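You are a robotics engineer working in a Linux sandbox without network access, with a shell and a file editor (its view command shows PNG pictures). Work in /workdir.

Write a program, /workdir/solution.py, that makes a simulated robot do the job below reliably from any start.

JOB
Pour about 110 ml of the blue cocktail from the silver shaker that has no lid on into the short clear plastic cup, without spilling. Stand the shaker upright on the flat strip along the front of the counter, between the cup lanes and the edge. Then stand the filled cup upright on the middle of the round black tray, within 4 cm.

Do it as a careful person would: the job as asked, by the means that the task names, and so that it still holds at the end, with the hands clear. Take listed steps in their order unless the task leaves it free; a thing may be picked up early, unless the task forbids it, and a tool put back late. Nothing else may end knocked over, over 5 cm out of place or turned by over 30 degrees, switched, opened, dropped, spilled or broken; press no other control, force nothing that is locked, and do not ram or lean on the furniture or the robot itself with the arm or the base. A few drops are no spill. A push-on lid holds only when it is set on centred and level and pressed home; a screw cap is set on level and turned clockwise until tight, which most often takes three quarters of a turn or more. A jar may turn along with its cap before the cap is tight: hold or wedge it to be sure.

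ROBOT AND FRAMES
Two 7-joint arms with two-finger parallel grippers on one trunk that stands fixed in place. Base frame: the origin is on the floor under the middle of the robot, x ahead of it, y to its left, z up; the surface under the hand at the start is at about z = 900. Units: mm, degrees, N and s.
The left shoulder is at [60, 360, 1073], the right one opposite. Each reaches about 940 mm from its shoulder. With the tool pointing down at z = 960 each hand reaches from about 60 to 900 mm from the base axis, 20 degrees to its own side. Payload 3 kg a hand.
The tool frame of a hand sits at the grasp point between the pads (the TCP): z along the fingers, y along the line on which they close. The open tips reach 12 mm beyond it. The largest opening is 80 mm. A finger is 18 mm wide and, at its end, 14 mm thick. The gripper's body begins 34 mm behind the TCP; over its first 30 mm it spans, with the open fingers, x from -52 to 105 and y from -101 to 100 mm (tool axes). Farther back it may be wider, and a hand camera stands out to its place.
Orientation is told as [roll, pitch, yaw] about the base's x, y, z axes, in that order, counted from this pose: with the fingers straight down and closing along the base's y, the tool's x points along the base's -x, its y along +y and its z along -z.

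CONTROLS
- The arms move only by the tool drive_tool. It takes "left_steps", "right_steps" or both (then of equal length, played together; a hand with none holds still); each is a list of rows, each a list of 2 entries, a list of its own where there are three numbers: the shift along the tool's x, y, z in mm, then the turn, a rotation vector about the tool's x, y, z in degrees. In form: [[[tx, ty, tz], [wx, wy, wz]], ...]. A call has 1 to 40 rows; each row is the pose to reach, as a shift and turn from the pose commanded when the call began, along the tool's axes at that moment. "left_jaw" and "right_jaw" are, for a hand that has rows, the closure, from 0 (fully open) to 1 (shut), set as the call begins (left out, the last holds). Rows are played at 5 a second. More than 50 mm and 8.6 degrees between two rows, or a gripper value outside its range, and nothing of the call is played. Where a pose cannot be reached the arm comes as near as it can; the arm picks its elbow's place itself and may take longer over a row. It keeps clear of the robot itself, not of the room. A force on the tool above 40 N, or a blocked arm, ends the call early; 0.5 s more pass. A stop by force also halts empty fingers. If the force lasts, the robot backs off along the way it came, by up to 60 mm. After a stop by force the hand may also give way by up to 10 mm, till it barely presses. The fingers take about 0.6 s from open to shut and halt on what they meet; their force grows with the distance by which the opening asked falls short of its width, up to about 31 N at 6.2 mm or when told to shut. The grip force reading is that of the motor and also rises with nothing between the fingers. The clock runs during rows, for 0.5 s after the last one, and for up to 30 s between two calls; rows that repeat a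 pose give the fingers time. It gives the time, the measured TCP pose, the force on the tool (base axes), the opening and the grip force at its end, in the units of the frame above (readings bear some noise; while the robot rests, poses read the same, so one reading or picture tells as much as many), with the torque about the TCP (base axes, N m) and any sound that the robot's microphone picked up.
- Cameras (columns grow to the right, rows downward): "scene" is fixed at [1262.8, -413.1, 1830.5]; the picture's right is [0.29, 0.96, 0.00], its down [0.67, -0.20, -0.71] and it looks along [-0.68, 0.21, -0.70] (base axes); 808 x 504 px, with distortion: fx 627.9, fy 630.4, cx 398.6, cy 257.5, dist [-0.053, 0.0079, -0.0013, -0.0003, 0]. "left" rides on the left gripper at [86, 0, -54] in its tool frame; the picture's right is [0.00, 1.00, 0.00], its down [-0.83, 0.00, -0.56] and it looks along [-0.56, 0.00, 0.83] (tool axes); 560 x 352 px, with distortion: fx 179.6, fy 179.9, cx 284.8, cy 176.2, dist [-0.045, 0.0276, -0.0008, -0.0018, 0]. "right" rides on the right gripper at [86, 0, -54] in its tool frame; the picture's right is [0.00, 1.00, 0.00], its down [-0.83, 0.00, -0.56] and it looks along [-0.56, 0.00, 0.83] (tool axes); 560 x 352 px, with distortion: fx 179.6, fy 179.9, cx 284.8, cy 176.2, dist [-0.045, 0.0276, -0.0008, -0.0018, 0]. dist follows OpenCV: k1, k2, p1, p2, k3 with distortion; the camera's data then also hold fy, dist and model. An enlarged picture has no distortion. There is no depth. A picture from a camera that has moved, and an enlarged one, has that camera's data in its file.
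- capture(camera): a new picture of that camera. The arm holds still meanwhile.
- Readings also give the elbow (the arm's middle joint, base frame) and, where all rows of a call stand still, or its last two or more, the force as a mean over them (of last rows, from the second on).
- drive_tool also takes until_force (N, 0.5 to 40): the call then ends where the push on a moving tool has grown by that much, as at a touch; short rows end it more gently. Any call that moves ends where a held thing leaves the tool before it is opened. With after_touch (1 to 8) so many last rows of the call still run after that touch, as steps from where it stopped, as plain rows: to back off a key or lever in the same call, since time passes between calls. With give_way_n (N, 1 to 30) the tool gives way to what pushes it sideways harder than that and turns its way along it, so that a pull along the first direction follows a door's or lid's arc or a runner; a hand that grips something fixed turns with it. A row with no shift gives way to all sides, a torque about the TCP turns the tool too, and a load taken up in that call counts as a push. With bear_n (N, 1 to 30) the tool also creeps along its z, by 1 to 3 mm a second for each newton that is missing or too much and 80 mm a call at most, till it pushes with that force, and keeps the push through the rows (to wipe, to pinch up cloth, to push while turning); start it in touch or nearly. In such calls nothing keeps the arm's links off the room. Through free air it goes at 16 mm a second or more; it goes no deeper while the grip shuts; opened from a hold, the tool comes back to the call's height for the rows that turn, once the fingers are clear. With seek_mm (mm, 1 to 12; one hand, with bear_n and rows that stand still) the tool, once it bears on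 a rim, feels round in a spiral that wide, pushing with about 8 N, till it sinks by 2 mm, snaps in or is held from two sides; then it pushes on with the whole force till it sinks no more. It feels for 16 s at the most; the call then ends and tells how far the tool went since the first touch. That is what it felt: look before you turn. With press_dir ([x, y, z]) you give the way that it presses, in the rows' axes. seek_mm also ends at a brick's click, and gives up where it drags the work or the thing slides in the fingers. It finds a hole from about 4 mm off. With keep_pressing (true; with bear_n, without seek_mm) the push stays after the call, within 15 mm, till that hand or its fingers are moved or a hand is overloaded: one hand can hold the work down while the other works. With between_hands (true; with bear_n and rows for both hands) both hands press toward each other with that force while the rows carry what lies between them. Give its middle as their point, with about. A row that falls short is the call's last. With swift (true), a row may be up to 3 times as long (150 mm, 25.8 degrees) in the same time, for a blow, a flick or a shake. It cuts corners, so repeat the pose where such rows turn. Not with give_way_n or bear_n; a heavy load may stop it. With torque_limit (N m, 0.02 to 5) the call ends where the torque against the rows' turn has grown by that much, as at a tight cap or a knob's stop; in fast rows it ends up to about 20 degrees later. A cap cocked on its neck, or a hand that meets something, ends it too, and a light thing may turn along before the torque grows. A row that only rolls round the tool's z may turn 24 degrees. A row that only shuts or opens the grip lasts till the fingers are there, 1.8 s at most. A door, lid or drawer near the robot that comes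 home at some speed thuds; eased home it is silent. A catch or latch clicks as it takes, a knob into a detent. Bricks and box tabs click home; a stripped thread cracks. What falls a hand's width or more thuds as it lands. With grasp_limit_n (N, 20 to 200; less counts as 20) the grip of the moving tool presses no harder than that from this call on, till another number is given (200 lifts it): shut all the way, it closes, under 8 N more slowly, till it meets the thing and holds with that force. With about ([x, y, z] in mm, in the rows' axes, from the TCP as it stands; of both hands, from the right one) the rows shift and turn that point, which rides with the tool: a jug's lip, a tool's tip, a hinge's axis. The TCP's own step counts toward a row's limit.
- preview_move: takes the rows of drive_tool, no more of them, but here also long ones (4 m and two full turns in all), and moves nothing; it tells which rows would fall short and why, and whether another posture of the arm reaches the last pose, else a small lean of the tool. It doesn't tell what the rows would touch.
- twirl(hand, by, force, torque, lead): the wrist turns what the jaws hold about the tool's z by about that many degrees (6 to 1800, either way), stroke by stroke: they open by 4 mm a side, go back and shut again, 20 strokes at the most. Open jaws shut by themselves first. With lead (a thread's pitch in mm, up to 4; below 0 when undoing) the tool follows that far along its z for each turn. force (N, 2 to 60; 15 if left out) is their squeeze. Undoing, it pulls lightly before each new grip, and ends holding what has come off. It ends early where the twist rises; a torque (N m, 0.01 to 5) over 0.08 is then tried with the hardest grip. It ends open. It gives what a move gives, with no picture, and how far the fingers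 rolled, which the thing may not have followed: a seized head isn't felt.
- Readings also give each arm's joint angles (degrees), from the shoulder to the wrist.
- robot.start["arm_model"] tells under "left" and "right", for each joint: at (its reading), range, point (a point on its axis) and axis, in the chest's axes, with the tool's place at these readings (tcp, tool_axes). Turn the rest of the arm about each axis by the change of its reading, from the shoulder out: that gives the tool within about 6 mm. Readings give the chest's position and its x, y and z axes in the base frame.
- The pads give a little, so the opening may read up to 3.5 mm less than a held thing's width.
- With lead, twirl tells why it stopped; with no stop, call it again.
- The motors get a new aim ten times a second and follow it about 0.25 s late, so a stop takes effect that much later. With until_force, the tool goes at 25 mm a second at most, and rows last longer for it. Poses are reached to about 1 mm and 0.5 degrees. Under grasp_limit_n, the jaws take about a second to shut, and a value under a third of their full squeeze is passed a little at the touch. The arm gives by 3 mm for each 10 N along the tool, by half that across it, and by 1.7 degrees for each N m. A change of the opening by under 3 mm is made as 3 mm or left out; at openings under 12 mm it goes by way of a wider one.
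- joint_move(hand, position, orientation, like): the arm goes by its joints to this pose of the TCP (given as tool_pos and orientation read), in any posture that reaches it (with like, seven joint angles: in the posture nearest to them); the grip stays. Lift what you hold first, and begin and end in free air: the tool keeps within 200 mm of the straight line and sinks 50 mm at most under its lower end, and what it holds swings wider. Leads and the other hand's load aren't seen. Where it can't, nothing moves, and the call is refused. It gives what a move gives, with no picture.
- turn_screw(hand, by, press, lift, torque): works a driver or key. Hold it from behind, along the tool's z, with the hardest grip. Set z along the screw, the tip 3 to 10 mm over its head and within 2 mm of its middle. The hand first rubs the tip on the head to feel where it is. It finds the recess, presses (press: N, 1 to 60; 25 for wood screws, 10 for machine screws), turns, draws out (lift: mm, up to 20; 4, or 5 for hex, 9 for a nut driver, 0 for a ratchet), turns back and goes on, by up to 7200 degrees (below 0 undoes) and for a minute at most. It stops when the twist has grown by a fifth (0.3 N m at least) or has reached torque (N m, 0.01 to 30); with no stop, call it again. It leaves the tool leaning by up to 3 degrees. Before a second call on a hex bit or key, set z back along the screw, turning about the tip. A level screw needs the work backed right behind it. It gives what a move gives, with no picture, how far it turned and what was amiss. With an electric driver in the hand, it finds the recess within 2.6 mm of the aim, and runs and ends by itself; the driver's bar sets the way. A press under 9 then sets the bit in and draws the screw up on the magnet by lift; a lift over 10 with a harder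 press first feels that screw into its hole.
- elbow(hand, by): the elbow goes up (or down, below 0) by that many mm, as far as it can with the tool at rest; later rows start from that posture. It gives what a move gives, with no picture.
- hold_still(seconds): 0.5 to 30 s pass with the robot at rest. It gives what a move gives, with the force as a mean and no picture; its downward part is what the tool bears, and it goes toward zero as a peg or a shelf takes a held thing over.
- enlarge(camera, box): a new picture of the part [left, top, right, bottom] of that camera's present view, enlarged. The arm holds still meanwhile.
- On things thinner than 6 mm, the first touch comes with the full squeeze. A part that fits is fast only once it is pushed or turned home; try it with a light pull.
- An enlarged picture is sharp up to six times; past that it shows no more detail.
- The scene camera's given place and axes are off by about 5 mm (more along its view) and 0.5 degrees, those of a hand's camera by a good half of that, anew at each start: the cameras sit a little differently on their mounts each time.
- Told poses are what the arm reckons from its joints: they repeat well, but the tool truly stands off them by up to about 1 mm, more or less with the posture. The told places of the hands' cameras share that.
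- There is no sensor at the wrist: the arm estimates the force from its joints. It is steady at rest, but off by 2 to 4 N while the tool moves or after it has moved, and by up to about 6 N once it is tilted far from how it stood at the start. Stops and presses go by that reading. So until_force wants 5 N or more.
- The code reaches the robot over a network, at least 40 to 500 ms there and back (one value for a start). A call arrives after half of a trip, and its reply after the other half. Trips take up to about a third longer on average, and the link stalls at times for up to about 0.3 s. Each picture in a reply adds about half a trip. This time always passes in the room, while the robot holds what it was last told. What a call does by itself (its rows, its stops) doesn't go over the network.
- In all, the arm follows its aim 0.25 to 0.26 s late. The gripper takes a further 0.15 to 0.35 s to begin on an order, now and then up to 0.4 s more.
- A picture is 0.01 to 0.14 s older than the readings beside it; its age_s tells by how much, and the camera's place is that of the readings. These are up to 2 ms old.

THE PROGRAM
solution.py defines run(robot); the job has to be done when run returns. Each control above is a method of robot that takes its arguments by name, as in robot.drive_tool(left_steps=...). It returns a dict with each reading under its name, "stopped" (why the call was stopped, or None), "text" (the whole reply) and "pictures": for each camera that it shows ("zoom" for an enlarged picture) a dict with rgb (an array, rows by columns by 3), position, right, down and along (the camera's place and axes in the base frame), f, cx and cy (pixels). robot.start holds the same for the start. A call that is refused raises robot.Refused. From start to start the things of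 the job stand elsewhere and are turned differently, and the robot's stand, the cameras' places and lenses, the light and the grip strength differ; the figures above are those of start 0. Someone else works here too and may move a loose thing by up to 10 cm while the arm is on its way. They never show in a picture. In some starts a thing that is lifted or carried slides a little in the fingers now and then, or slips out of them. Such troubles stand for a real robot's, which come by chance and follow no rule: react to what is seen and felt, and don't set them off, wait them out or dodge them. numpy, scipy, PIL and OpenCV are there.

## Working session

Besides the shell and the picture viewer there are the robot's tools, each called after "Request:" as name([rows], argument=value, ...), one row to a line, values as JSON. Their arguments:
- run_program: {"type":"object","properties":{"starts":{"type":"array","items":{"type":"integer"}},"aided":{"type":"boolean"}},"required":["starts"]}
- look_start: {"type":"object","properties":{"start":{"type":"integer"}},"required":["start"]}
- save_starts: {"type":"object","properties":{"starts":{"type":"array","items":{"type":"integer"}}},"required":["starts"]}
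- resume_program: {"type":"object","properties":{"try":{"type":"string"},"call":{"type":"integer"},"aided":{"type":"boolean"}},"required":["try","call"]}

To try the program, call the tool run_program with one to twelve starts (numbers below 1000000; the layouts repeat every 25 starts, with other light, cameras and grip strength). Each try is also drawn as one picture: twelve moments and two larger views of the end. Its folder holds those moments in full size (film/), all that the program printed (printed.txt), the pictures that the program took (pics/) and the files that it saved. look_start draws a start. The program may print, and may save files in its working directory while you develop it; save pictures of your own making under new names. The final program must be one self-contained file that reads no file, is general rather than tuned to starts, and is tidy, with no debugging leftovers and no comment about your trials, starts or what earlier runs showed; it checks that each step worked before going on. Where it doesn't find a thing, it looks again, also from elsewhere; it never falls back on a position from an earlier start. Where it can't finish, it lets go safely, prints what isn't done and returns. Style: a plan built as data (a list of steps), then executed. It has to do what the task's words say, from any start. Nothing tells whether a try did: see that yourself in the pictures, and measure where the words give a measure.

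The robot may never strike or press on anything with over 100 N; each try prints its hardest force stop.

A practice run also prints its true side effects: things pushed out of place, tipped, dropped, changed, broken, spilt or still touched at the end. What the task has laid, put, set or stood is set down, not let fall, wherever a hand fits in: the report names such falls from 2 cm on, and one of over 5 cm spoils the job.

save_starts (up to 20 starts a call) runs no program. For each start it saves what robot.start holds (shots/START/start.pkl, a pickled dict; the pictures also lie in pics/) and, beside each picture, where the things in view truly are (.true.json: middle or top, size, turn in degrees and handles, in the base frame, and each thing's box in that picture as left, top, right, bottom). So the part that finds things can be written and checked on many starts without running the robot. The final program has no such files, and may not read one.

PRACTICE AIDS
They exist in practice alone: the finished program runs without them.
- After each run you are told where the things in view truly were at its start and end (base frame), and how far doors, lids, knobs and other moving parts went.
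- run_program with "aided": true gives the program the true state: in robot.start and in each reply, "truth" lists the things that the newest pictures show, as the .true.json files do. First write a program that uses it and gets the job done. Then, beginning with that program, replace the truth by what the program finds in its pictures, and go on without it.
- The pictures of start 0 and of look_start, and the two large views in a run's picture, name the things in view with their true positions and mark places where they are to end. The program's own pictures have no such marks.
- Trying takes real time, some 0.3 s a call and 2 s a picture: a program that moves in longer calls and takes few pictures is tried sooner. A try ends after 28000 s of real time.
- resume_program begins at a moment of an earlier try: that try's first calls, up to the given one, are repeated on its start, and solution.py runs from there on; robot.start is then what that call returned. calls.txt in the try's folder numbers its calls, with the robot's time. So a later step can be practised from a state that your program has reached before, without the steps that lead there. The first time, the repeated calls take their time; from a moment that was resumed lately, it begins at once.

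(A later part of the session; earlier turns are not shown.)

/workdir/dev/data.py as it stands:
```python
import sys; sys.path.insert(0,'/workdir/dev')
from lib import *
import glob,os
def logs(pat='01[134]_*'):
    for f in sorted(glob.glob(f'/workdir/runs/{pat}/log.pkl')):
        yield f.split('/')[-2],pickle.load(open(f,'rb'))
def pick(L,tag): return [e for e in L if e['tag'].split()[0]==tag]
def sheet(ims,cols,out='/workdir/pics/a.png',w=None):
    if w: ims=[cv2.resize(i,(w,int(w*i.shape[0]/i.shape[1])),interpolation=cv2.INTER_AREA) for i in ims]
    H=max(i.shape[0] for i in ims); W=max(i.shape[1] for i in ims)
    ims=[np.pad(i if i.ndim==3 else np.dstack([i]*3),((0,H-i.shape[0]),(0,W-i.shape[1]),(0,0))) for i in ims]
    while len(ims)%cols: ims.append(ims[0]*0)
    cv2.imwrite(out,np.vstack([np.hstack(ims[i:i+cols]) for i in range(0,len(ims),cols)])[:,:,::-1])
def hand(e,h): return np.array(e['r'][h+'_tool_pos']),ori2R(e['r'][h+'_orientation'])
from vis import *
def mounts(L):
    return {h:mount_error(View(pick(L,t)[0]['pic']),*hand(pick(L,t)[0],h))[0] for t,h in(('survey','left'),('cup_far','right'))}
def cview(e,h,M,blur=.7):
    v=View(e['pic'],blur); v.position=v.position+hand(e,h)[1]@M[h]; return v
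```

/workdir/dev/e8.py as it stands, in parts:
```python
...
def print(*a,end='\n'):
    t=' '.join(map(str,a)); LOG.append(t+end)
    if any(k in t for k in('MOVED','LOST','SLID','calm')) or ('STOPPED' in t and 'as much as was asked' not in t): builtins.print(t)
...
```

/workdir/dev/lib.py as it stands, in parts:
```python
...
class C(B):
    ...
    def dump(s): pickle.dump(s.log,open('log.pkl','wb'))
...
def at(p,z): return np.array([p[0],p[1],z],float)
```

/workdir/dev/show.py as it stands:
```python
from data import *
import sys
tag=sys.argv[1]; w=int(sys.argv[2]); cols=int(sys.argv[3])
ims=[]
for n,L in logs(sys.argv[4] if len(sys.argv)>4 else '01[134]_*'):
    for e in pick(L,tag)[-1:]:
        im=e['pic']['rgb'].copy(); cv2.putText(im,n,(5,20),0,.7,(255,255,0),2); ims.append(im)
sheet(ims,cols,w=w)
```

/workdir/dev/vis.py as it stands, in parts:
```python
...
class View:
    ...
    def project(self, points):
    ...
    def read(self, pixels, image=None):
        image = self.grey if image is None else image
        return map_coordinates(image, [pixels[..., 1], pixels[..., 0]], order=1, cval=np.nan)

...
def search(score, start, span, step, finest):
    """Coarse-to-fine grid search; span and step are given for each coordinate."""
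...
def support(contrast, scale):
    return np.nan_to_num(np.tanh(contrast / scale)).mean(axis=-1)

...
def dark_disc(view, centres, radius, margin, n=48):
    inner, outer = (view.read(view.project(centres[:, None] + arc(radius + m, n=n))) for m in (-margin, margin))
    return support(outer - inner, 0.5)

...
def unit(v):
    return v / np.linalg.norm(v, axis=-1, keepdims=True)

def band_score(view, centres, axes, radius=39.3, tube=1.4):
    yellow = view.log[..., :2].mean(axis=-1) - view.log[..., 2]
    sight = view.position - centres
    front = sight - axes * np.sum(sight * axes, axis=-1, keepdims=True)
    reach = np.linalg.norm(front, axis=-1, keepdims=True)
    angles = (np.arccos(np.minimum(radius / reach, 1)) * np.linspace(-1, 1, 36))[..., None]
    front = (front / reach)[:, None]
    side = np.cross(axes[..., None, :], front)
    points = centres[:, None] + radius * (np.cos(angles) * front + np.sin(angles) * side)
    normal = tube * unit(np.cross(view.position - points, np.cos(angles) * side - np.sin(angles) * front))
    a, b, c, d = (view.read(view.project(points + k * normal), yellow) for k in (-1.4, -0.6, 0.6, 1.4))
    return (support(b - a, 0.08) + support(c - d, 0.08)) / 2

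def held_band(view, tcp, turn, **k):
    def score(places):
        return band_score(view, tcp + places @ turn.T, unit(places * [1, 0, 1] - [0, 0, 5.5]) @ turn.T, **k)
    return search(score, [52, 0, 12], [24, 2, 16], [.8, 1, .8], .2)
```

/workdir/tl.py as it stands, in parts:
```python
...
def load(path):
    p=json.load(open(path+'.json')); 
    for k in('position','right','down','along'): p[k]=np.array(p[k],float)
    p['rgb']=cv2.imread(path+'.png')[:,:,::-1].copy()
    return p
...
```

```bash
cd /workdir/dev && sed -i 's/radius=39.3, tube=1.4/radius=38.2, tube=1.85/' vis.py && cat > v.py <<'E'
from data import *
import time
A=[];Lw=[]
for n,L in logs():
    M=mounts(L); s=n.ljust(12); last=None
    for t in('grasp','lifted','carried','tilted','poured','back','down'):
        e=pick(L,t)[0]; v=cview(e,'left',M,1.2); p,R=hand(e,'left'); T=e['T']['cocktail shaker']; o=R.T@(np.array(T['centre'])-p)
        t0=time.time(); b,q=held_band(v,p,R); dt=time.time()-t0; err=b[0]-o[0]-51.8
        if last is None or np.linalg.norm(b-last)>2.5 or abs(err)>2 or q<.5: s+='| %s (%.1f %.1f %.1f) q%.2f e%.1f oz%.0f t%d '%(t[:4],*b,q,err,o[2],T['tilt'])
        last=b; A.append([err,q])
    print(s)
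    e=pick(L,'low90')[0]; v=cview(e,'left',M,.7); c=at(e['T']['cocktail shaker']['centre'],1034.3); p,R=hand(e,'left')
    b,q=search(lambda x:band_score(v,x,UP),c,[30,30,0],[1,1,1],.2); Lw.append([*(R.T@(b-c)),q])
    b,q=search(lambda x:band_score(v,x,UP),c,[10,10,2],[1,1,1],.2); Lw[-1]+=[*(R.T@(b-c)),q]
print(np.median(A,0),dt); print(np.median(Lw,0),np.std(Lw,0),np.min(Lw,0))
E
time python3 v.py
```

```text
011_start15 | gras (48.6 -0.2 15.9) q0.37 e-24.4 oz5 t0 | lift (74.0 -0.9 3.4) q0.43 e2.0 oz4 t0 | carr (73.6 -1.5 4.4) q0.38 e1.5 oz5 t0 | tilt (73.4 -1.5 4.3) q0.49 e-0.0 oz5 t60 | pour (71.8 -0.9 5.0) q0.46 e-1.0 oz5 t84 | back (72.8 -1.5 4.3) q0.40 e0.3 oz4 t0 | down (74.4 -1.0 3.5) q0.37 e1.4 oz5 t0 
011_start18 | gras (72.2 -0.5 5.1) q0.80 e-0.5 oz5 t0 | back (55.1 -0.6 17.0) q0.75 e-4.0 oz9 t8 | down (55.8 -0.5 16.0) q0.79 e-3.4 oz10 t7 
011_start5  | gras (71.1 0.6 5.6) q0.81 e-1.8 oz4 t0 | tilt (68.1 0.5 8.7) q0.70 e-4.2 oz5 t60 | pour (70.6 1.0 6.2) q0.77 e-2.3 oz5 t85 
013_start1  | gras (72.5 0.1 5.5) q0.71 e-0.4 oz5 t0 | carr (70.5 -1.1 8.7) q0.71 e-1.6 oz7 t1 | pour (68.8 -1.1 9.2) q0.77 e-3.1 oz8 t82 
013_start10 | gras (69.7 0.5 7.0) q0.70 e-3.1 oz6 t0 | lift (71.9 0.2 5.1) q0.72 e0.0 oz6 t0 | carr (66.6 -0.1 7.3) q0.67 e-0.5 oz6 t2 | tilt (69.1 -0.2 5.4) q0.73 e1.9 oz5 t61 | back (65.7 -1.0 7.0) q0.74 e2.3 oz6 t3 | down (63.7 -0.4 8.9) q0.77 e-0.4 oz7 t3 
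013_start11 | gras (71.6 0.8 5.1) q0.79 e-0.7 oz5 t0 | carr (64.0 1.0 9.6) q0.57 e-1.0 oz9 t1 | pour (63.0 0.8 9.5) q0.63 e-2.7 oz9 t84 | back (50.7 0.1 17.7) q0.73 e-3.0 oz8 t11 | down (51.4 0.9 17.5) q0.76 e-2.7 oz8 t10 
013_start12 | gras (70.9 0.9 4.5) q0.77 e-1.0 oz5 t0 | pour (70.3 0.1 4.3) q0.76 e-0.5 oz5 t83 | down (69.9 0.0 5.5) q0.74 e-2.1 oz5 t0 
013_start2  | gras (72.9 0.8 4.0) q0.79 e0.2 oz6 t0 
013_start3  | gras (71.7 2.0 5.0) q0.71 e-1.2 oz5 t0 | lift (73.5 0.6 3.0) q0.67 e0.5 oz4 t0 | tilt (70.1 1.8 6.7) q0.72 e-1.9 oz5 t60 | pour (70.8 0.9 5.8) q0.76 e-2.0 oz5 t82 | back (74.0 1.0 2.6) q0.70 e1.5 oz4 t0 | down (71.8 1.1 4.9) q0.73 e-1.2 oz5 t0 
013_start4  | gras (72.4 -0.6 5.0) q0.71 e-0.4 oz5 t0 | tilt (68.1 1.6 8.8) q0.75 e-3.8 oz4 t60 | pour (70.4 0.4 6.3) q0.79 e-2.3 oz5 t83 
013_start6  | gras (71.1 1.2 5.4) q0.73 e-1.6 oz4 t0 | tilt (74.7 0.8 2.7) q0.67 e1.8 oz4 t60 | pour (71.8 0.9 4.8) q0.69 e-0.7 oz4 t85 | back (63.4 1.2 6.5) q0.77 e1.6 oz5 t2 | down (65.1 1.8 4.8) q0.72 e3.2 oz5 t2 
013_start7  | gras (71.8 0.6 4.2) q0.71 e-0.5 oz4 t0 | lift (69.9 1.6 5.5) q0.74 e-1.8 oz4 t0 
013_start9  | gras (71.9 1.0 4.5) q0.74 e-0.5 oz5 t0 | tilt (69.5 1.8 6.4) q0.71 e-2.7 oz4 t60 
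014_start13 | gras (73.0 0.6 3.1) q0.80 e0.3 oz3 t0 | lift (51.0 0.4 4.7) q0.58 e-0.4 oz3 t1 | carr (50.6 -0.2 3.3) q0.46 e5.0 oz5 t0 | tilt (53.3 0.1 -1.5) q0.45 e8.5 oz5 t59 | pour (43.1 1.8 2.0) q0.42 e-1.9 oz6 t85 | back (56.8 0.4 -1.6) q0.47 e10.3 oz5 t1 | down (56.1 0.0 -0.6) q0.46 e8.4 oz5 t0 
014_start14 | gras (73.2 -0.9 3.5) q0.72 e0.3 oz4 t0 | lift (69.8 0.6 6.0) q0.72 e-2.8 oz4 t0 | carr (72.1 -1.1 4.4) q0.62 e0.6 oz4 t0 | back (73.9 -1.5 3.5) q0.76 e1.8 oz4 t0 
014_start17 | gras (72.5 0.2 4.5) q0.76 e-0.1 oz5 t0 | back (74.1 -0.6 3.2) q0.74 e2.2 oz4 t0 
014_start19 | gras (71.8 0.2 4.5) q0.79 e-1.2 oz5 t0 | tilt (69.4 1.5 6.7) q0.77 e-3.2 oz5 t60 | pour (72.0 0.4 4.5) q0.79 e-1.4 oz4 t87 
014_start20 | gras (71.9 0.6 5.2) q0.77 e-0.9 oz5 t0 
014_start21 | gras (72.2 -0.5 4.1) q0.56 e-0.4 oz5 t0 | carr (62.6 -1.1 22.2) q0.45 e28.3 oz5 t0 | tilt (47.3 -0.6 -3.9) q0.66 e-3.5 oz10 t52 | pour (69.3 0.0 29.3) q0.45 e17.4 oz12 t84 | back (73.5 1.1 -2.3) q0.32 e22.1 oz12 t15 | down (37.3 3.6 -3.8) q0.37 e-14.4 oz11 t15 
014_start22 | gras (72.0 0.9 4.6) q0.61 e-0.5 oz4 t0 | carr (73.4 0.2 4.5) q0.45 e1.7 oz4 t0 | tilt (69.8 0.5 6.0) q0.52 e-2.8 oz4 t60 | back (72.6 0.2 3.9) q0.57 e1.2 oz4 t0 | down (69.8 1.4 6.2) q0.62 e-2.2 oz4 t0 
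014_start23 | gras (71.4 1.1 5.0) q0.39 e-1.5 oz4 t0 | lift (72.9 -0.1 4.0) q0.36 e0.3 oz4 t0 | carr (73.1 0.0 4.0) q0.29 e-0.0 oz4 t0 | tilt (70.3 1.1 6.0) q0.42 e-2.4 oz4 t60 | pour (72.0 -0.4 4.2) q0.45 e-0.6 oz5 t82 | back (73.6 -0.9 3.2) q0.39 e1.3 oz4 t0 | down (73.2 0.6 4.0) q0.38 e0.3 oz4 t0 
014_start24 | gras (73.5 0.5 3.9) q0.75 e0.4 oz5 t0 | carr (71.1 0.1 6.4) q0.72 e-1.0 oz5 t0 | tilt (73.4 -1.2 3.5) q0.72 e2.1 oz5 t60 | pour (71.0 0.4 5.4) q0.78 e-0.6 oz7 t83 
014_start41 | gras (71.6 1.0 5.6) q0.78 e-0.7 oz5 t0 | back (67.2 0.6 6.4) q0.72 e0.8 oz6 t1 
[-0.35  0.72] 0.16551899909973145
[-0.    0.11  1.39  0.52 -0.25 -0.31  4.31  0.53] [0.   0.97 2.33 0.03 0.91 0.84 3.93 0.03] [-0.02 -2.96 -2.25  0.46 -2.25 -2.2  -4.83  0.49]
real	0m42.330s
user	0m40.980s
sys	0m1.471s
```

```bash
cd /workdir/dev && python3 - <<'E'
s=open('vis.py').read()
i=s.index('def band_score'); j=s.index('def held_band')
s=s[:i]+'''def band_score(view, centres, axes, radius=39.5, tube=2.0, clip=21.5, sc=0.08, ext=1.0):
    yellow = view.log[..., :2].mean(axis=-1) - view.log[..., 2]
    sight = view.position - centres
    front = sight - axes * np.sum(sight * axes, axis=-1, keepdims=True)
    reach = np.linalg.norm(front, axis=-1, keepdims=True)
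    angles = (np.arccos(np.minimum(radius / reach, 1)) * np.linspace(-ext, ext, 36))[..., None]
    front, axes = (front / reach)[:, None], axes[..., None, :]
    points = centres[:, None] + radius * (np.cos(angles) * front + np.sin(angles) * np.cross(axes, front))
    a, b, c, d = (view.read(view.project(points + k * tube * axes), yellow) for k in (-1.4, -0.6, 0.6, 1.4))
    edges = np.nan_to_num(np.tanh((b - a) / sc) + np.tanh((c - d) / sc)) / 2
    shown = (points - view.position) @ view.axes[2] > clip
    return np.where(shown, edges, 0.6).mean(axis=-1)

'''+s[j:].replace('[52, 0, 12], [24, 2, 16]','[52, 0, 11], [24, 2, 12]')
open('vis.py','w').write(s)
E
cat > mkheld.py <<'E'
from data import *
D=[]
for n,L in logs():
    M=mounts(L)
    for t in('low90','grasp','lifted','carried','tilted','poured','back','down'):
        e=pick(L,t)[0]; D.append((n,t,e,M))
pickle.dump(D,open('held.pkl','wb'))
E
python3 mkheld.py; cat > v.py <<'E'
from data import *
D=pickle.load(open('held.pkl','rb'))
S=[]
for n,t,e,M in D:
    if t in('low90','lifted','down','poured'): continue
    if n[4:] not in('start15','start18','start11','start13','start21','start23','start5','start4','start6','start22'): continue
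    if n[4:]=='start21' and t in('tilted','back'): continue
    p,R=hand(e,'left'); T=e['T']['cocktail shaker']; o=R.T@(np.array(T['centre'])-p)
    S.append((n[4:]+t[:4],cview(e,'left',M,1.2),p,R,o))
for k in (dict(radius=38.5,tube=2),dict(radius=39.5,tube=2),dict(radius=40.5,tube=2),dict(radius=39.5,tube=2.3),dict(radius=39.5,tube=2,sc=.15),dict(radius=39.5,tube=2,ext=.9)):
    A=[];bad=''
    for n,v,p,R,o in S:
        b,q=held_band(v,p,R,**k); err=b[0]-o[0]-51.8; A.append([err,b[2]-o[2],q])
        if abs(err)>4: bad+=' %s:%.0f'%(n,err)
    print(k,np.median(A,0),np.std(A,0),np.min(A,0)[2].round(2),bad)
E
time python3 v.py
```

```text
{'radius': 38.5, 'tube': 2} [ 1.63 -2.47  0.61] [7.08 3.63 0.06] 0.47  start18back:-5 start11carr:4 start11back:-7 start6back:7 start13carr:6 start13tilt:7 start13back:6 start21carr:42 start22back:5
{'radius': 39.5, 'tube': 2} [ 1.05 -0.77  0.61] [7.29 3.97 0.06] 0.48  start18back:-9 start11back:-7 start6back:4 start13tilt:5 start21carr:42 start22back:5
{'radius': 40.5, 'tube': 2} [-0.67  0.79  0.61] [7.41 4.64 0.06] 0.47  start18back:-16 start5gras:-6 start5tilt:-5 start11tilt:-6 start11back:-9 start6gras:-4 start21carr:39
{'radius': 39.5, 'tube': 2.3} [ 0.59 -0.46  0.65] [7.7  4.7  0.06] 0.53  start18back:-10 start5gras:-10 start5tilt:-4 start5back:-9 start11back:-8 start4gras:-7 start4back:-5 start6back:5 start21carr:40 start22back:5
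{'radius': 39.5, 'tube': 2, 'sc': 0.15} [ 0.34 -1.02  0.5 ] [8.75 4.65 0.09] 0.31  start18back:-9 start11back:-7 start6back:4 start13tilt:32 start13back:5 start21carr:42 start22back:4
{'radius': 39.5, 'tube': 2, 'ext': 0.9} [ 0.25 -0.77  0.65] [6.84 3.69 0.07] 0.47  start15tilt:-4 start18back:-6 start11back:-6 start4gras:-5 start6back:4 start13tilt:5 start21carr:39 start22back:4
real	0m34.078s
user	0m28.546s
sys	0m5.721s
```

```bash
cd /workdir/dev && cat > v.py <<'E'
from data import *
D=pickle.load(open('held.pkl','rb'))
ims=[]
for want in(('15','grasp'),('18','back'),('11','back'),('13','tilted'),('21','carried'),('5','tilted')):
  for n,t,e,M in D:
    if (n[9:],t)!=want: continue
    v=View(e['pic'],1.2); l=v.log; l=l-np.median(l[325:,200:360],axis=(0,1)); im=e['pic']['rgb'].astype(float); im=np.clip(im*np.exp(-np.median(v.log[325:,200:360],axis=(0,1)))*120,0,255).astype(np.uint8)
    ims+=[im,np.clip(60+(l[...,1]-l[...,2])*900,0,255).astype(np.uint8),np.clip(60+(l[...,0]-l[...,1])*900,0,255).astype(np.uint8),np.clip(60+(l[...,1]*1.7-l[...,2]-.7*l[...,0])*1200,0,255).astype(np.uint8)]
sheet(ims,4,w=480)
E
time python3 v.py
```

```text
real	0m0.648s
user	0m0.729s
sys	0m0.121s
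```

View /workdir/pics/a.png

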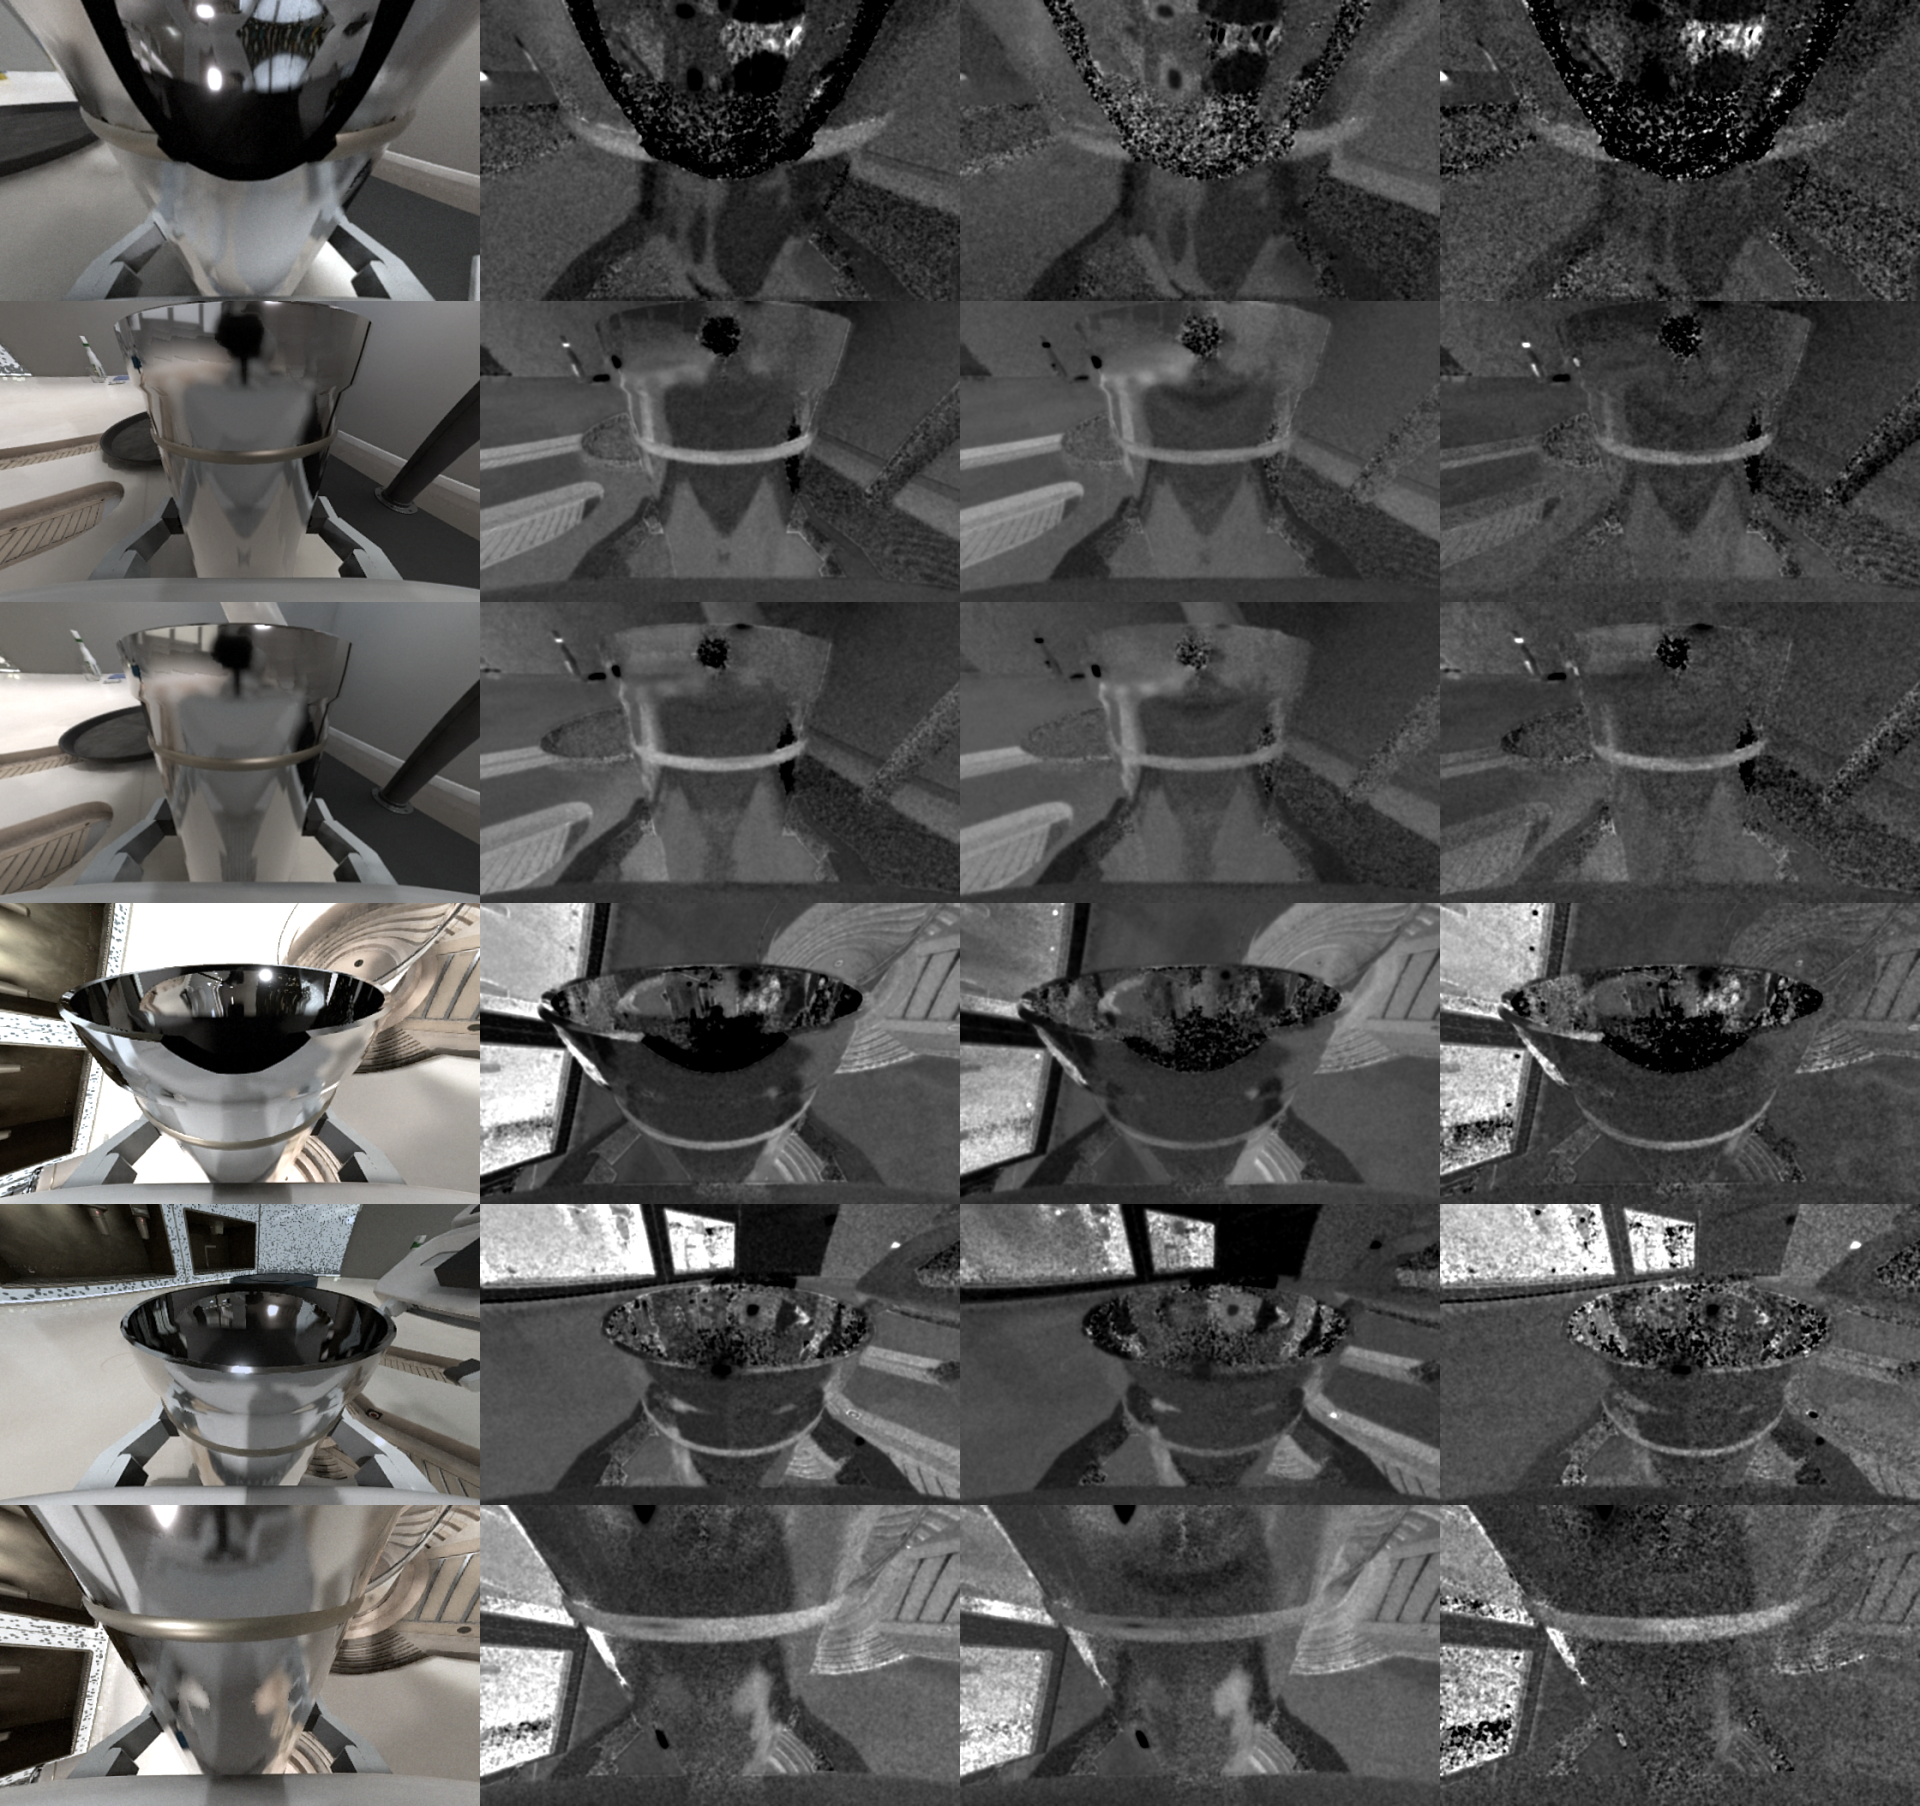

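```bash
cd /workdir/dev && python3 - <<'E'
s=open('vis.py').read()
i=s.index('def band_score'); j=s.index('def held_band')
s=s[:i]+'''def band_score(view, centres, axes, radius=39.5, tube=2.0, clip=21, sc=0.05, bias=0.25, flat=1, mix=0.0, io=(0.6,1.4)):
    yellow = view.log[..., 1]*(1-mix)+view.log[..., 0]*mix - view.log[..., 2]
    sight = view.position - centres
    front = sight - axes * np.sum(sight * axes, axis=-1, keepdims=True)
    reach = np.linalg.norm(front, axis=-1, keepdims=True)
    angles = (np.arccos(np.minimum(radius / reach, 1)) * np.linspace(-1, 1, 40))[..., None]
    front, axes = (front / reach)[:, None], axes[..., None, :]
    side=np.cross(axes, front)
    points = centres[:, None] + radius * (np.cos(angles) * front + np.sin(angles) * side)
    normal = axes if flat else unit(np.cross(view.position - points, np.cos(angles) * side - np.sin(angles) * front))
    a, b, c, d = (view.read(view.project(points + k * tube * normal), yellow) for k in (-io[1], -io[0], io[0], io[1]))
    edges = np.nan_to_num(np.tanh((b - a) / sc) + np.tanh((c - d) / sc)) / 2
    shown = (points - view.position) @ view.axes[2] > clip
    length = np.linalg.norm(np.gradient(view.project(points), axis=1), axis=-1)
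    return np.sum((edges - bias) * length * shown, axis=-1) / view.focal[0]

'''+s[j:]
open('vis.py','w').write(s)
s=open('v.py').read()
E
cat > v.py <<'E'
from data import *
D=pickle.load(open('held.pkl','rb'))
S=[]
for n,t,e,M in D:
    if t in('low90','lifted','down','poured'): continue
    if n[4:] not in('start15','start18','start11','start13','start21','start23','start5','start4','start6','start22'): continue
    if n[4:]=='start21' and t in('tilted','back'): continue
    p,R=hand(e,'left'); T=e['T']['cocktail shaker']; o=R.T@(np.array(T['centre'])-p)
    S.append((n[4:]+t[:4],cview(e,'left',M,1.2),p,R,o))
for k in (dict(),dict(radius=38.5),dict(mix=.5,sc=.07),dict(bias=.1),dict(bias=.4),dict(flat=0,radius=38.2,tube=1.8),dict(flat=0,radius=38.2,tube=1.8,bias=.1),dict(flat=0,radius=38.2,tube=1.7,io=(.3,1.7)),dict(io=(.3,1.7))):
    A=[];bad=''
    for n,v,p,R,o in S:
        b,q=held_band(v,p,R,**k); err=b[0]-o[0]-51.8; A.append([err,b[2]-o[2],q])
        if abs(err)>4: bad+=' %s:%.0f'%(n[5:],err)
    print(k,np.median(A,0),np.std(A,0),np.min(A,0)[2].round(2),bad)
E
time python3 v.py
```

```text
{} [0.58 0.41 0.69] [2.03 2.01 0.3 ] 0.18  6back:5 13carr:4 13tilt:5 13back:4
{'radius': 38.5} [ 2.   -1.23  0.69] [2.5  2.11 0.31] 0.2  18carr:4 6back:8 13carr:7 13tilt:8 13back:7 21carr:5
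{'mix': 0.5, 'sc': 0.07} [0.74 0.41 0.66] [2.07 2.03 0.3 ] 0.15  6back:5 13carr:4 13tilt:5 13back:4
{'bias': 0.1} [ 1.26 -0.    0.92] [2.08 2.06 0.35] 0.32  6back:6 13carr:4 13tilt:5 13back:4
{'bias': 0.4} [0.64 0.54 0.5 ] [2.06 2.21 0.26] 0.08  6back:5 13carr:4 13tilt:5 13back:4
{'flat': 0, 'radius': 38.2, 'tube': 1.8} [ 0.61 -0.33  0.73] [4.68 3.19 0.29] 0.25  13carr:5 21carr:29
{'flat': 0, 'radius': 38.2, 'tube': 1.8, 'bias': 0.1} [ 0.56 -0.48  0.95] [4.99 2.98 0.33] 0.45  13carr:5 13tilt:6 21carr:30
{'flat': 0, 'radius': 38.2, 'tube': 1.7, 'io': (0.3, 1.7)} [ 1.75 -1.26  0.82] [2.09 2.04 0.25] 0.39  11carr:6 6gras:5 13tilt:6 13back:6 21carr:5
{'io': (0.3, 1.7)} [1.1  0.02 0.83] [2.11 2.   0.28] 0.35  6back:7 13carr:4 13back:5
real	1m8.498s
user	0m54.683s
sys	0m13.950s
```

```bash
cd /workdir/dev && cat > v.py <<'E'
from data import *
D=pickle.load(open('held.pkl','rb'))
for k in (dict(radius=40,io=(.4,1.6)),):
    A=[];bad=''
    for n,t,e,M in D:
        if t=='low90': continue
        p,R=hand(e,'left'); T=e['T']['cocktail shaker']; o=R.T@(np.array(T['centre'])-p); v=cview(e,'left',M,1.2)
        b,q=held_band(v,p,R,**k); err=b[0]-o[0]-51.8; A.append([err,b[2]-o[2],q])
        if abs(err)>3.5 or q<.5 or b[0]<62 or abs(b[2]-5)>5: print(n,t,b.round(1),'err %.1f q %.2f'%(err,q),o.round(),T['tilt'])
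    print(k,np.median(A,0),np.std(A,0),np.min(A,0)[2].round(2),bad)
    Lw=[];no=[]
    for n,t,e,M in D:
        if t!='low90': continue
        v=cview(e,'left',M,.7); c=at(e['T']['cocktail shaker']['centre'],1034.3); p,R=hand(e,'left')
        b,q=search(lambda x:band_score(v,x,UP,**k),c,[40,40,0],[1.5,1.5,1],.2); Lw.append([*(R.T@(b-c)),q])
        no.append([held_band(v,p,R,**k)[1],search(lambda x:band_score(v,x,UP,**k)*(np.linalg.norm(x-c,axis=1)>30),c,[60,60,0],[1.5,1.5,1],.2)[1]])
    print(np.median(Lw,0),np.std(Lw,0),np.min(Lw,0),np.max(Lw,0)); print(np.max(no,0))
E
time python3 v.py
```

```text
011_start15 grasp [71.1 -1.5  6.5] err -1.9 q 0.47 [21.  0.  5.] 0
011_start15 lifted [71.  -1.   6.4] err -1.0 q 0.42 [20. -0.  4.] 0
011_start15 carried [70.8 -1.2  6.9] err -1.3 q 0.50 [20.  0.  5.] 0
011_start15 back [71.1 -0.5  6.4] err -1.4 q 0.39 [21. -0.  4.] 0
011_start15 down [71.2 -1.5  6.6] err -1.8 q 0.37 [21. -1.  5.] 0
011_start18 back [58.3 -0.9 15.9] err -0.8 q 0.76 [7. 0. 9.] 8
011_start18 down [59.  -1.1 14.9] err -0.2 q 0.78 [ 7.  0. 10.] 7
013_start10 back [67.4 -0.8  7. ] err 4.0 q 0.94 [12.  0.  6.] 3
013_start11 tilted [62.1  1.4 11.3] err -4.3 q 0.57 [15.  1. 10.] 60
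013_start11 back [52.7  0.2 17.5] err -1.0 q 0.75 [2. 1. 8.] 11
013_start11 down [53.   0.9 17.4] err -1.1 q 0.78 [2. 0. 8.] 10
013_start6 back [67.3  1.1  5.4] err 5.5 q 0.84 [10. -0.  5.] 2
013_start6 down [66.   1.4  5.3] err 4.1 q 0.80 [10.  1.  5.] 2
013_start7 down [76.5 -0.1  2.5] err 4.1 q 0.93 [21.  0.  5.] 0
014_start13 lifted [55.8  0.2  4. ] err 4.4 q 0.90 [-0. -0.  3.] 1
014_start13 carried [48.1 -0.2  4.5] err 2.5 q 0.83 [-6. -1.  5.] 0
014_start13 tilted [47.4  0.   3.1] err 2.6 q 0.63 [-7. -0.  5.] 59
014_start13 poured [47.1 -0.1  2.9] err 2.1 q 0.69 [-7.  0.  6.] 85
014_start13 back [50.   0.   3.4] err 3.5 q 0.81 [-5. -0.  5.] 1
014_start13 down [50.2  0.1  4. ] err 2.5 q 0.84 [-4. -1.  5.] 0
014_start14 lifted [76.5 -1.6  2.4] err 3.9 q 0.99 [21. -0.  4.] 0
014_start14 carried [75.1 -0.9  3.6] err 3.6 q 0.94 [20.  0.  4.] 0
014_start14 back [76.4 -2.   3. ] err 4.3 q 0.96 [20. -1.  4.] 0
014_start21 carried [35.5 -0.1  6. ] err 1.2 q 0.62 [-18.   0.   5.] 0
014_start21 tilted [64.6 -1.1 20.9] err 13.8 q 0.22 [-1.  1. 10.] 52
014_start21 poured [70.1  0.  16.2] err 18.2 q 0.34 [ 0.  1. 12.] 84
014_start21 back [72.6  2.1  0.1] err 21.2 q 0.16 [-0.  0. 12.] 15
014_start21 down [72.7  1.1  1.5] err 21.0 q 0.13 [-0.  1. 11.] 15
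014_start23 grasp [71.2  0.4  6. ] err -1.7 q 0.36 [21. -0.  4.] 0
014_start23 lifted [71.1 -0.1  6.1] err -1.5 q 0.36 [21. -0.  4.] 0
014_start23 carried [70.9  0.1  6.3] err -2.2 q 0.43 [21.  0.  4.] 0
014_start23 tilted [71.   0.5  6.4] err -1.7 q 0.49 [21. -0.  4.] 60
014_start23 back [71.  -0.1  6.1] err -1.3 q 0.32 [21. -0.  4.] 0
014_start23 down [70.7  0.1  6.6] err -2.2 q 0.35 [21. -0.  4.] 0
014_start41 down [70.5  0.8  5.4] err 3.6 q 0.84 [15.  0.  6.] 1
{'radius': 40, 'io': (0.4, 1.6)} [0.86 0.15 1.04] [3.25 2.22 0.25] 0.13 
[-0.   -0.26  3.    0.33] [0.   0.95 2.51 0.02] [-0.01 -1.83 -0.39  0.29] [0.01 2.24 9.9  0.37]
[0.17 0.43]
real	0m42.356s
user	0m33.354s
sys	0m9.040s
```

```bash
cd /workdir/dev && cat > v.py <<'E'
from data import *
A=[]
for n,L in logs():
    s=n.ljust(12); M=mounts(L); row=[]
    for t,h in(('survey','left'),('placed','left'),('trayleft','left'),('final','right')):
        e=pick(L,t)[0]; v=cview(e,h,M); tr=np.array(e['T']['round tray']['centre'])
        b,q=search(lambda c:dark_disc(v,c,175,7,64),[420,-400,920],[240,350,0],[6,6,6],1); s+=' %s %.2f'%((b-tr)[:2].round(1),q)
        b,q=search(lambda c:dark_disc(v,c,175,7,64)*(np.linalg.norm(c-tr,axis=1)>45),[420,-400,920],[240,350,0],[6,6,6],6); s+='/%.2f |'%(q)
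    e=pick(L,'survey')[0]; v=cview(e,'left',M)
    def sc(p):
        y=np.linspace(-250,250,50); pts=np.stack(np.broadcast_arrays(p[:,:1]+p[:,1:2]*y/250,y,900.),-1)
        return support(v.read(v.project(pts+[6,0,0]))-v.read(v.project(pts-[6,0,0])),.5)
    b,q=search(sc,[220,0],[130,24],[3,3],1); s+=' edge %s %.2f true %d'%(b.round(),q,e['T']['counter front strip']['top'][0]-120)
    print(s)
E
time python3 v.py; python3 show.py final 330 6; cp ../pics/a.png ../pics/b.png; python3 show.py cup_post 330 6; python3 - <<'E'
import cv2,numpy as np
cv2.imwrite('/workdir/pics/a.png',np.vstack([cv2.imread('/workdir/pics/b.png'),cv2.imread('/workdir/pics/a.png')]))
E
```

```text
011_start15  [ 5.5 15.2] 0.45/0.23 | [4. 7.] 0.86/0.16 | [5.5 6.2] 0.80/0.20 | [ 1.8 -0.5] 0.79/0.21 | edge [182.  -3.] 0.77 true 190
011_start18  [2.2 2.2] 0.54/0.17 | [2.2 1.5] 0.90/0.19 | [0.8 1.5] 0.87/0.22 | [5.2 4.5] 0.73/0.23 | edge [178.  -2.] 0.76 true 190
011_start5   [ 3.  -4.2] 0.40/0.20 | [ 5.2 -5. ] 0.68/0.25 | [ 6. -5.] 0.74/0.25 | [1.5 7.8] 0.78/0.22 | edge [233.   4.] 0.92 true 240
013_start1   [ 2.5 -1.5] 0.98/0.17 | [ 1.8 -1.5] 0.97/0.22 | [ 1.8 -3. ] 0.83/0.24 | [ 3.2 -0.8] 0.73/0.17 | edge [182.  -2.] 0.92 true 190
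013_start10  [9.2 5.2] 0.38/0.20 | [ 4.8 -1.5] 0.78/0.16 | [ 3.2 -3.8] 0.77/0.21 | [0.2 6. ] 0.75/0.19 | edge [181.  -2.] 0.95 true 190
013_start11  [-1.5 -1.8] 0.48/0.19 | [ 2.2 -2.5] 0.84/0.18 | [ 4.5 -4.8] 0.83/0.21 | [0.  8.8] 0.81/0.22 | edge [182.   1.] 0.96 true 190
013_start12  [ 4.8 18.8] 0.39/0.20 | [ 4.  -0.8] 0.78/0.16 | [ 1.8 -0.8] 0.77/0.19 | [1.8 0.8] 0.79/0.23 | edge [180.   1.] 0.74 true 190
013_start2   [-1.  -3.2] 0.44/0.22 | [ 0.5 -3.2] 0.85/0.16 | [ 1.2 -4. ] 0.81/0.22 | [ 1.2 -0.2] 0.77/0.19 | edge [181.   1.] 0.73 true 190
013_start3   [-1.2 20.8] 0.37/0.20 | [ 0.2 -0.2] 0.72/0.20 | [3.2 0.5] 0.71/0.19 | [2.5 1.2] 0.78/0.21 | edge [182.   0.] 0.96 true 190
013_start4   [ 1.2 27.5] 0.32/0.21 | [2.8 7.2] 0.87/0.25 | [1.2 6.5] 0.80/0.29 | [1.2 2. ] 0.76/0.22 | edge [182.   0.] 0.72 true 190
013_start6   [ 3.8 -0.2] 0.45/0.22 | [3.8 4.2] 0.88/0.17 | [1.5 3.5] 0.82/0.18 | [2.2 5. ] 0.78/0.22 | edge [231.  -3.] 0.94 true 240
013_start7   [-0.8 -8. ] 0.38/0.20 | [ 1.5 -5.8] 0.73/0.23 | [ 1.5 -6.5] 0.76/0.25 | [0.8 4. ] 0.78/0.21 | edge [180.   1.] 0.96 true 190
013_start9   [-1.  25.5] 0.30/0.20 | [5.  4.5] 0.84/0.18 | [5.  4.5] 0.78/0.21 | [2.8 1.5] 0.79/0.22 | edge [183.  -2.] 0.75 true 190
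014_start13  [-0.2 -2.2] 0.44/0.19 | [ 2.  -5.2] 0.78/0.16 | [ 2.  -5.2] 0.79/0.20 | [-0.2 -0.8] 0.79/0.18 | edge [183.   0.] 0.96 true 190
014_start14  [ 4.5 -2.5] 0.62/0.17 | [ 3.  -2.5] 0.91/0.16 | [ 0.8 -3.2] 0.89/0.21 | [ 2.2 -3.2] 0.75/0.17 | edge [182.  -2.] 0.96 true 190
014_start17  [ 1.8 -1. ] 0.50/0.24 | [1.8 3.5] 0.89/0.16 | [1.8 2.8] 0.84/0.18 | [-1.2  4.2] 0.77/0.18 | edge [181.  -2.] 0.73 true 190
014_start19  [ 1.2 -3.2] 0.47/0.18 | [ 2.8 -6.2] 0.81/0.18 | [ 6.5 -7. ] 0.80/0.22 | [1.2 4.2] 0.79/0.21 | edge [183.   1.] 0.96 true 190
014_start20  [-1.8 25.2] 0.26/0.18 | [3.5 5.8] 0.85/0.23 | [3.5 5.8] 0.77/0.23 | [ 0.5 -2.5] 0.77/0.20 | edge [182.  -2.] 0.96 true 190
014_start21  [ 1.5 -1.5] 0.50/0.21 | [ 1.5 -3.8] 0.86/0.17 | [ 4.5 -4.5] 0.85/0.19 | [-0.8  9. ] 0.80/0.25 | edge [181.  -2.] 0.95 true 190
014_start22  [-2.2 -3.5] 0.49/0.21 | [ 1.5 -5. ] 0.85/0.17 | [ 1.5 -5. ] 0.82/0.18 | [-3.   5.5] 0.78/0.18 | edge [182.   2.] 0.95 true 190
014_start23  [ 3.8 27.8] 0.40/0.22 | [0.  5.2] 0.87/0.18 | [0. 3.] 0.80/0.19 | [0.8 0.8] 0.77/0.21 | edge [181.  -1.] 0.96 true 190
014_start24  [ 2.8 -7. ] 0.69/0.21 | [ 3.5 -6.2] 0.96/0.19 | [ 5.  -6.2] 0.86/0.24 | [0.5 2.8] 0.74/0.21 | edge [182.  -2.] 0.95 true 190
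014_start41  [-0.2  0.2] 0.48/0.25 | [ 2.8 -1.2] 0.85/0.14 | [-0.2 -0.5] 0.82/0.18 | [0.5 5.5] 0.81/0.20 | edge [183.   0.] 0.96 true 190
real	0m28.007s
user	0m25.715s
sys	0m1.564s
```

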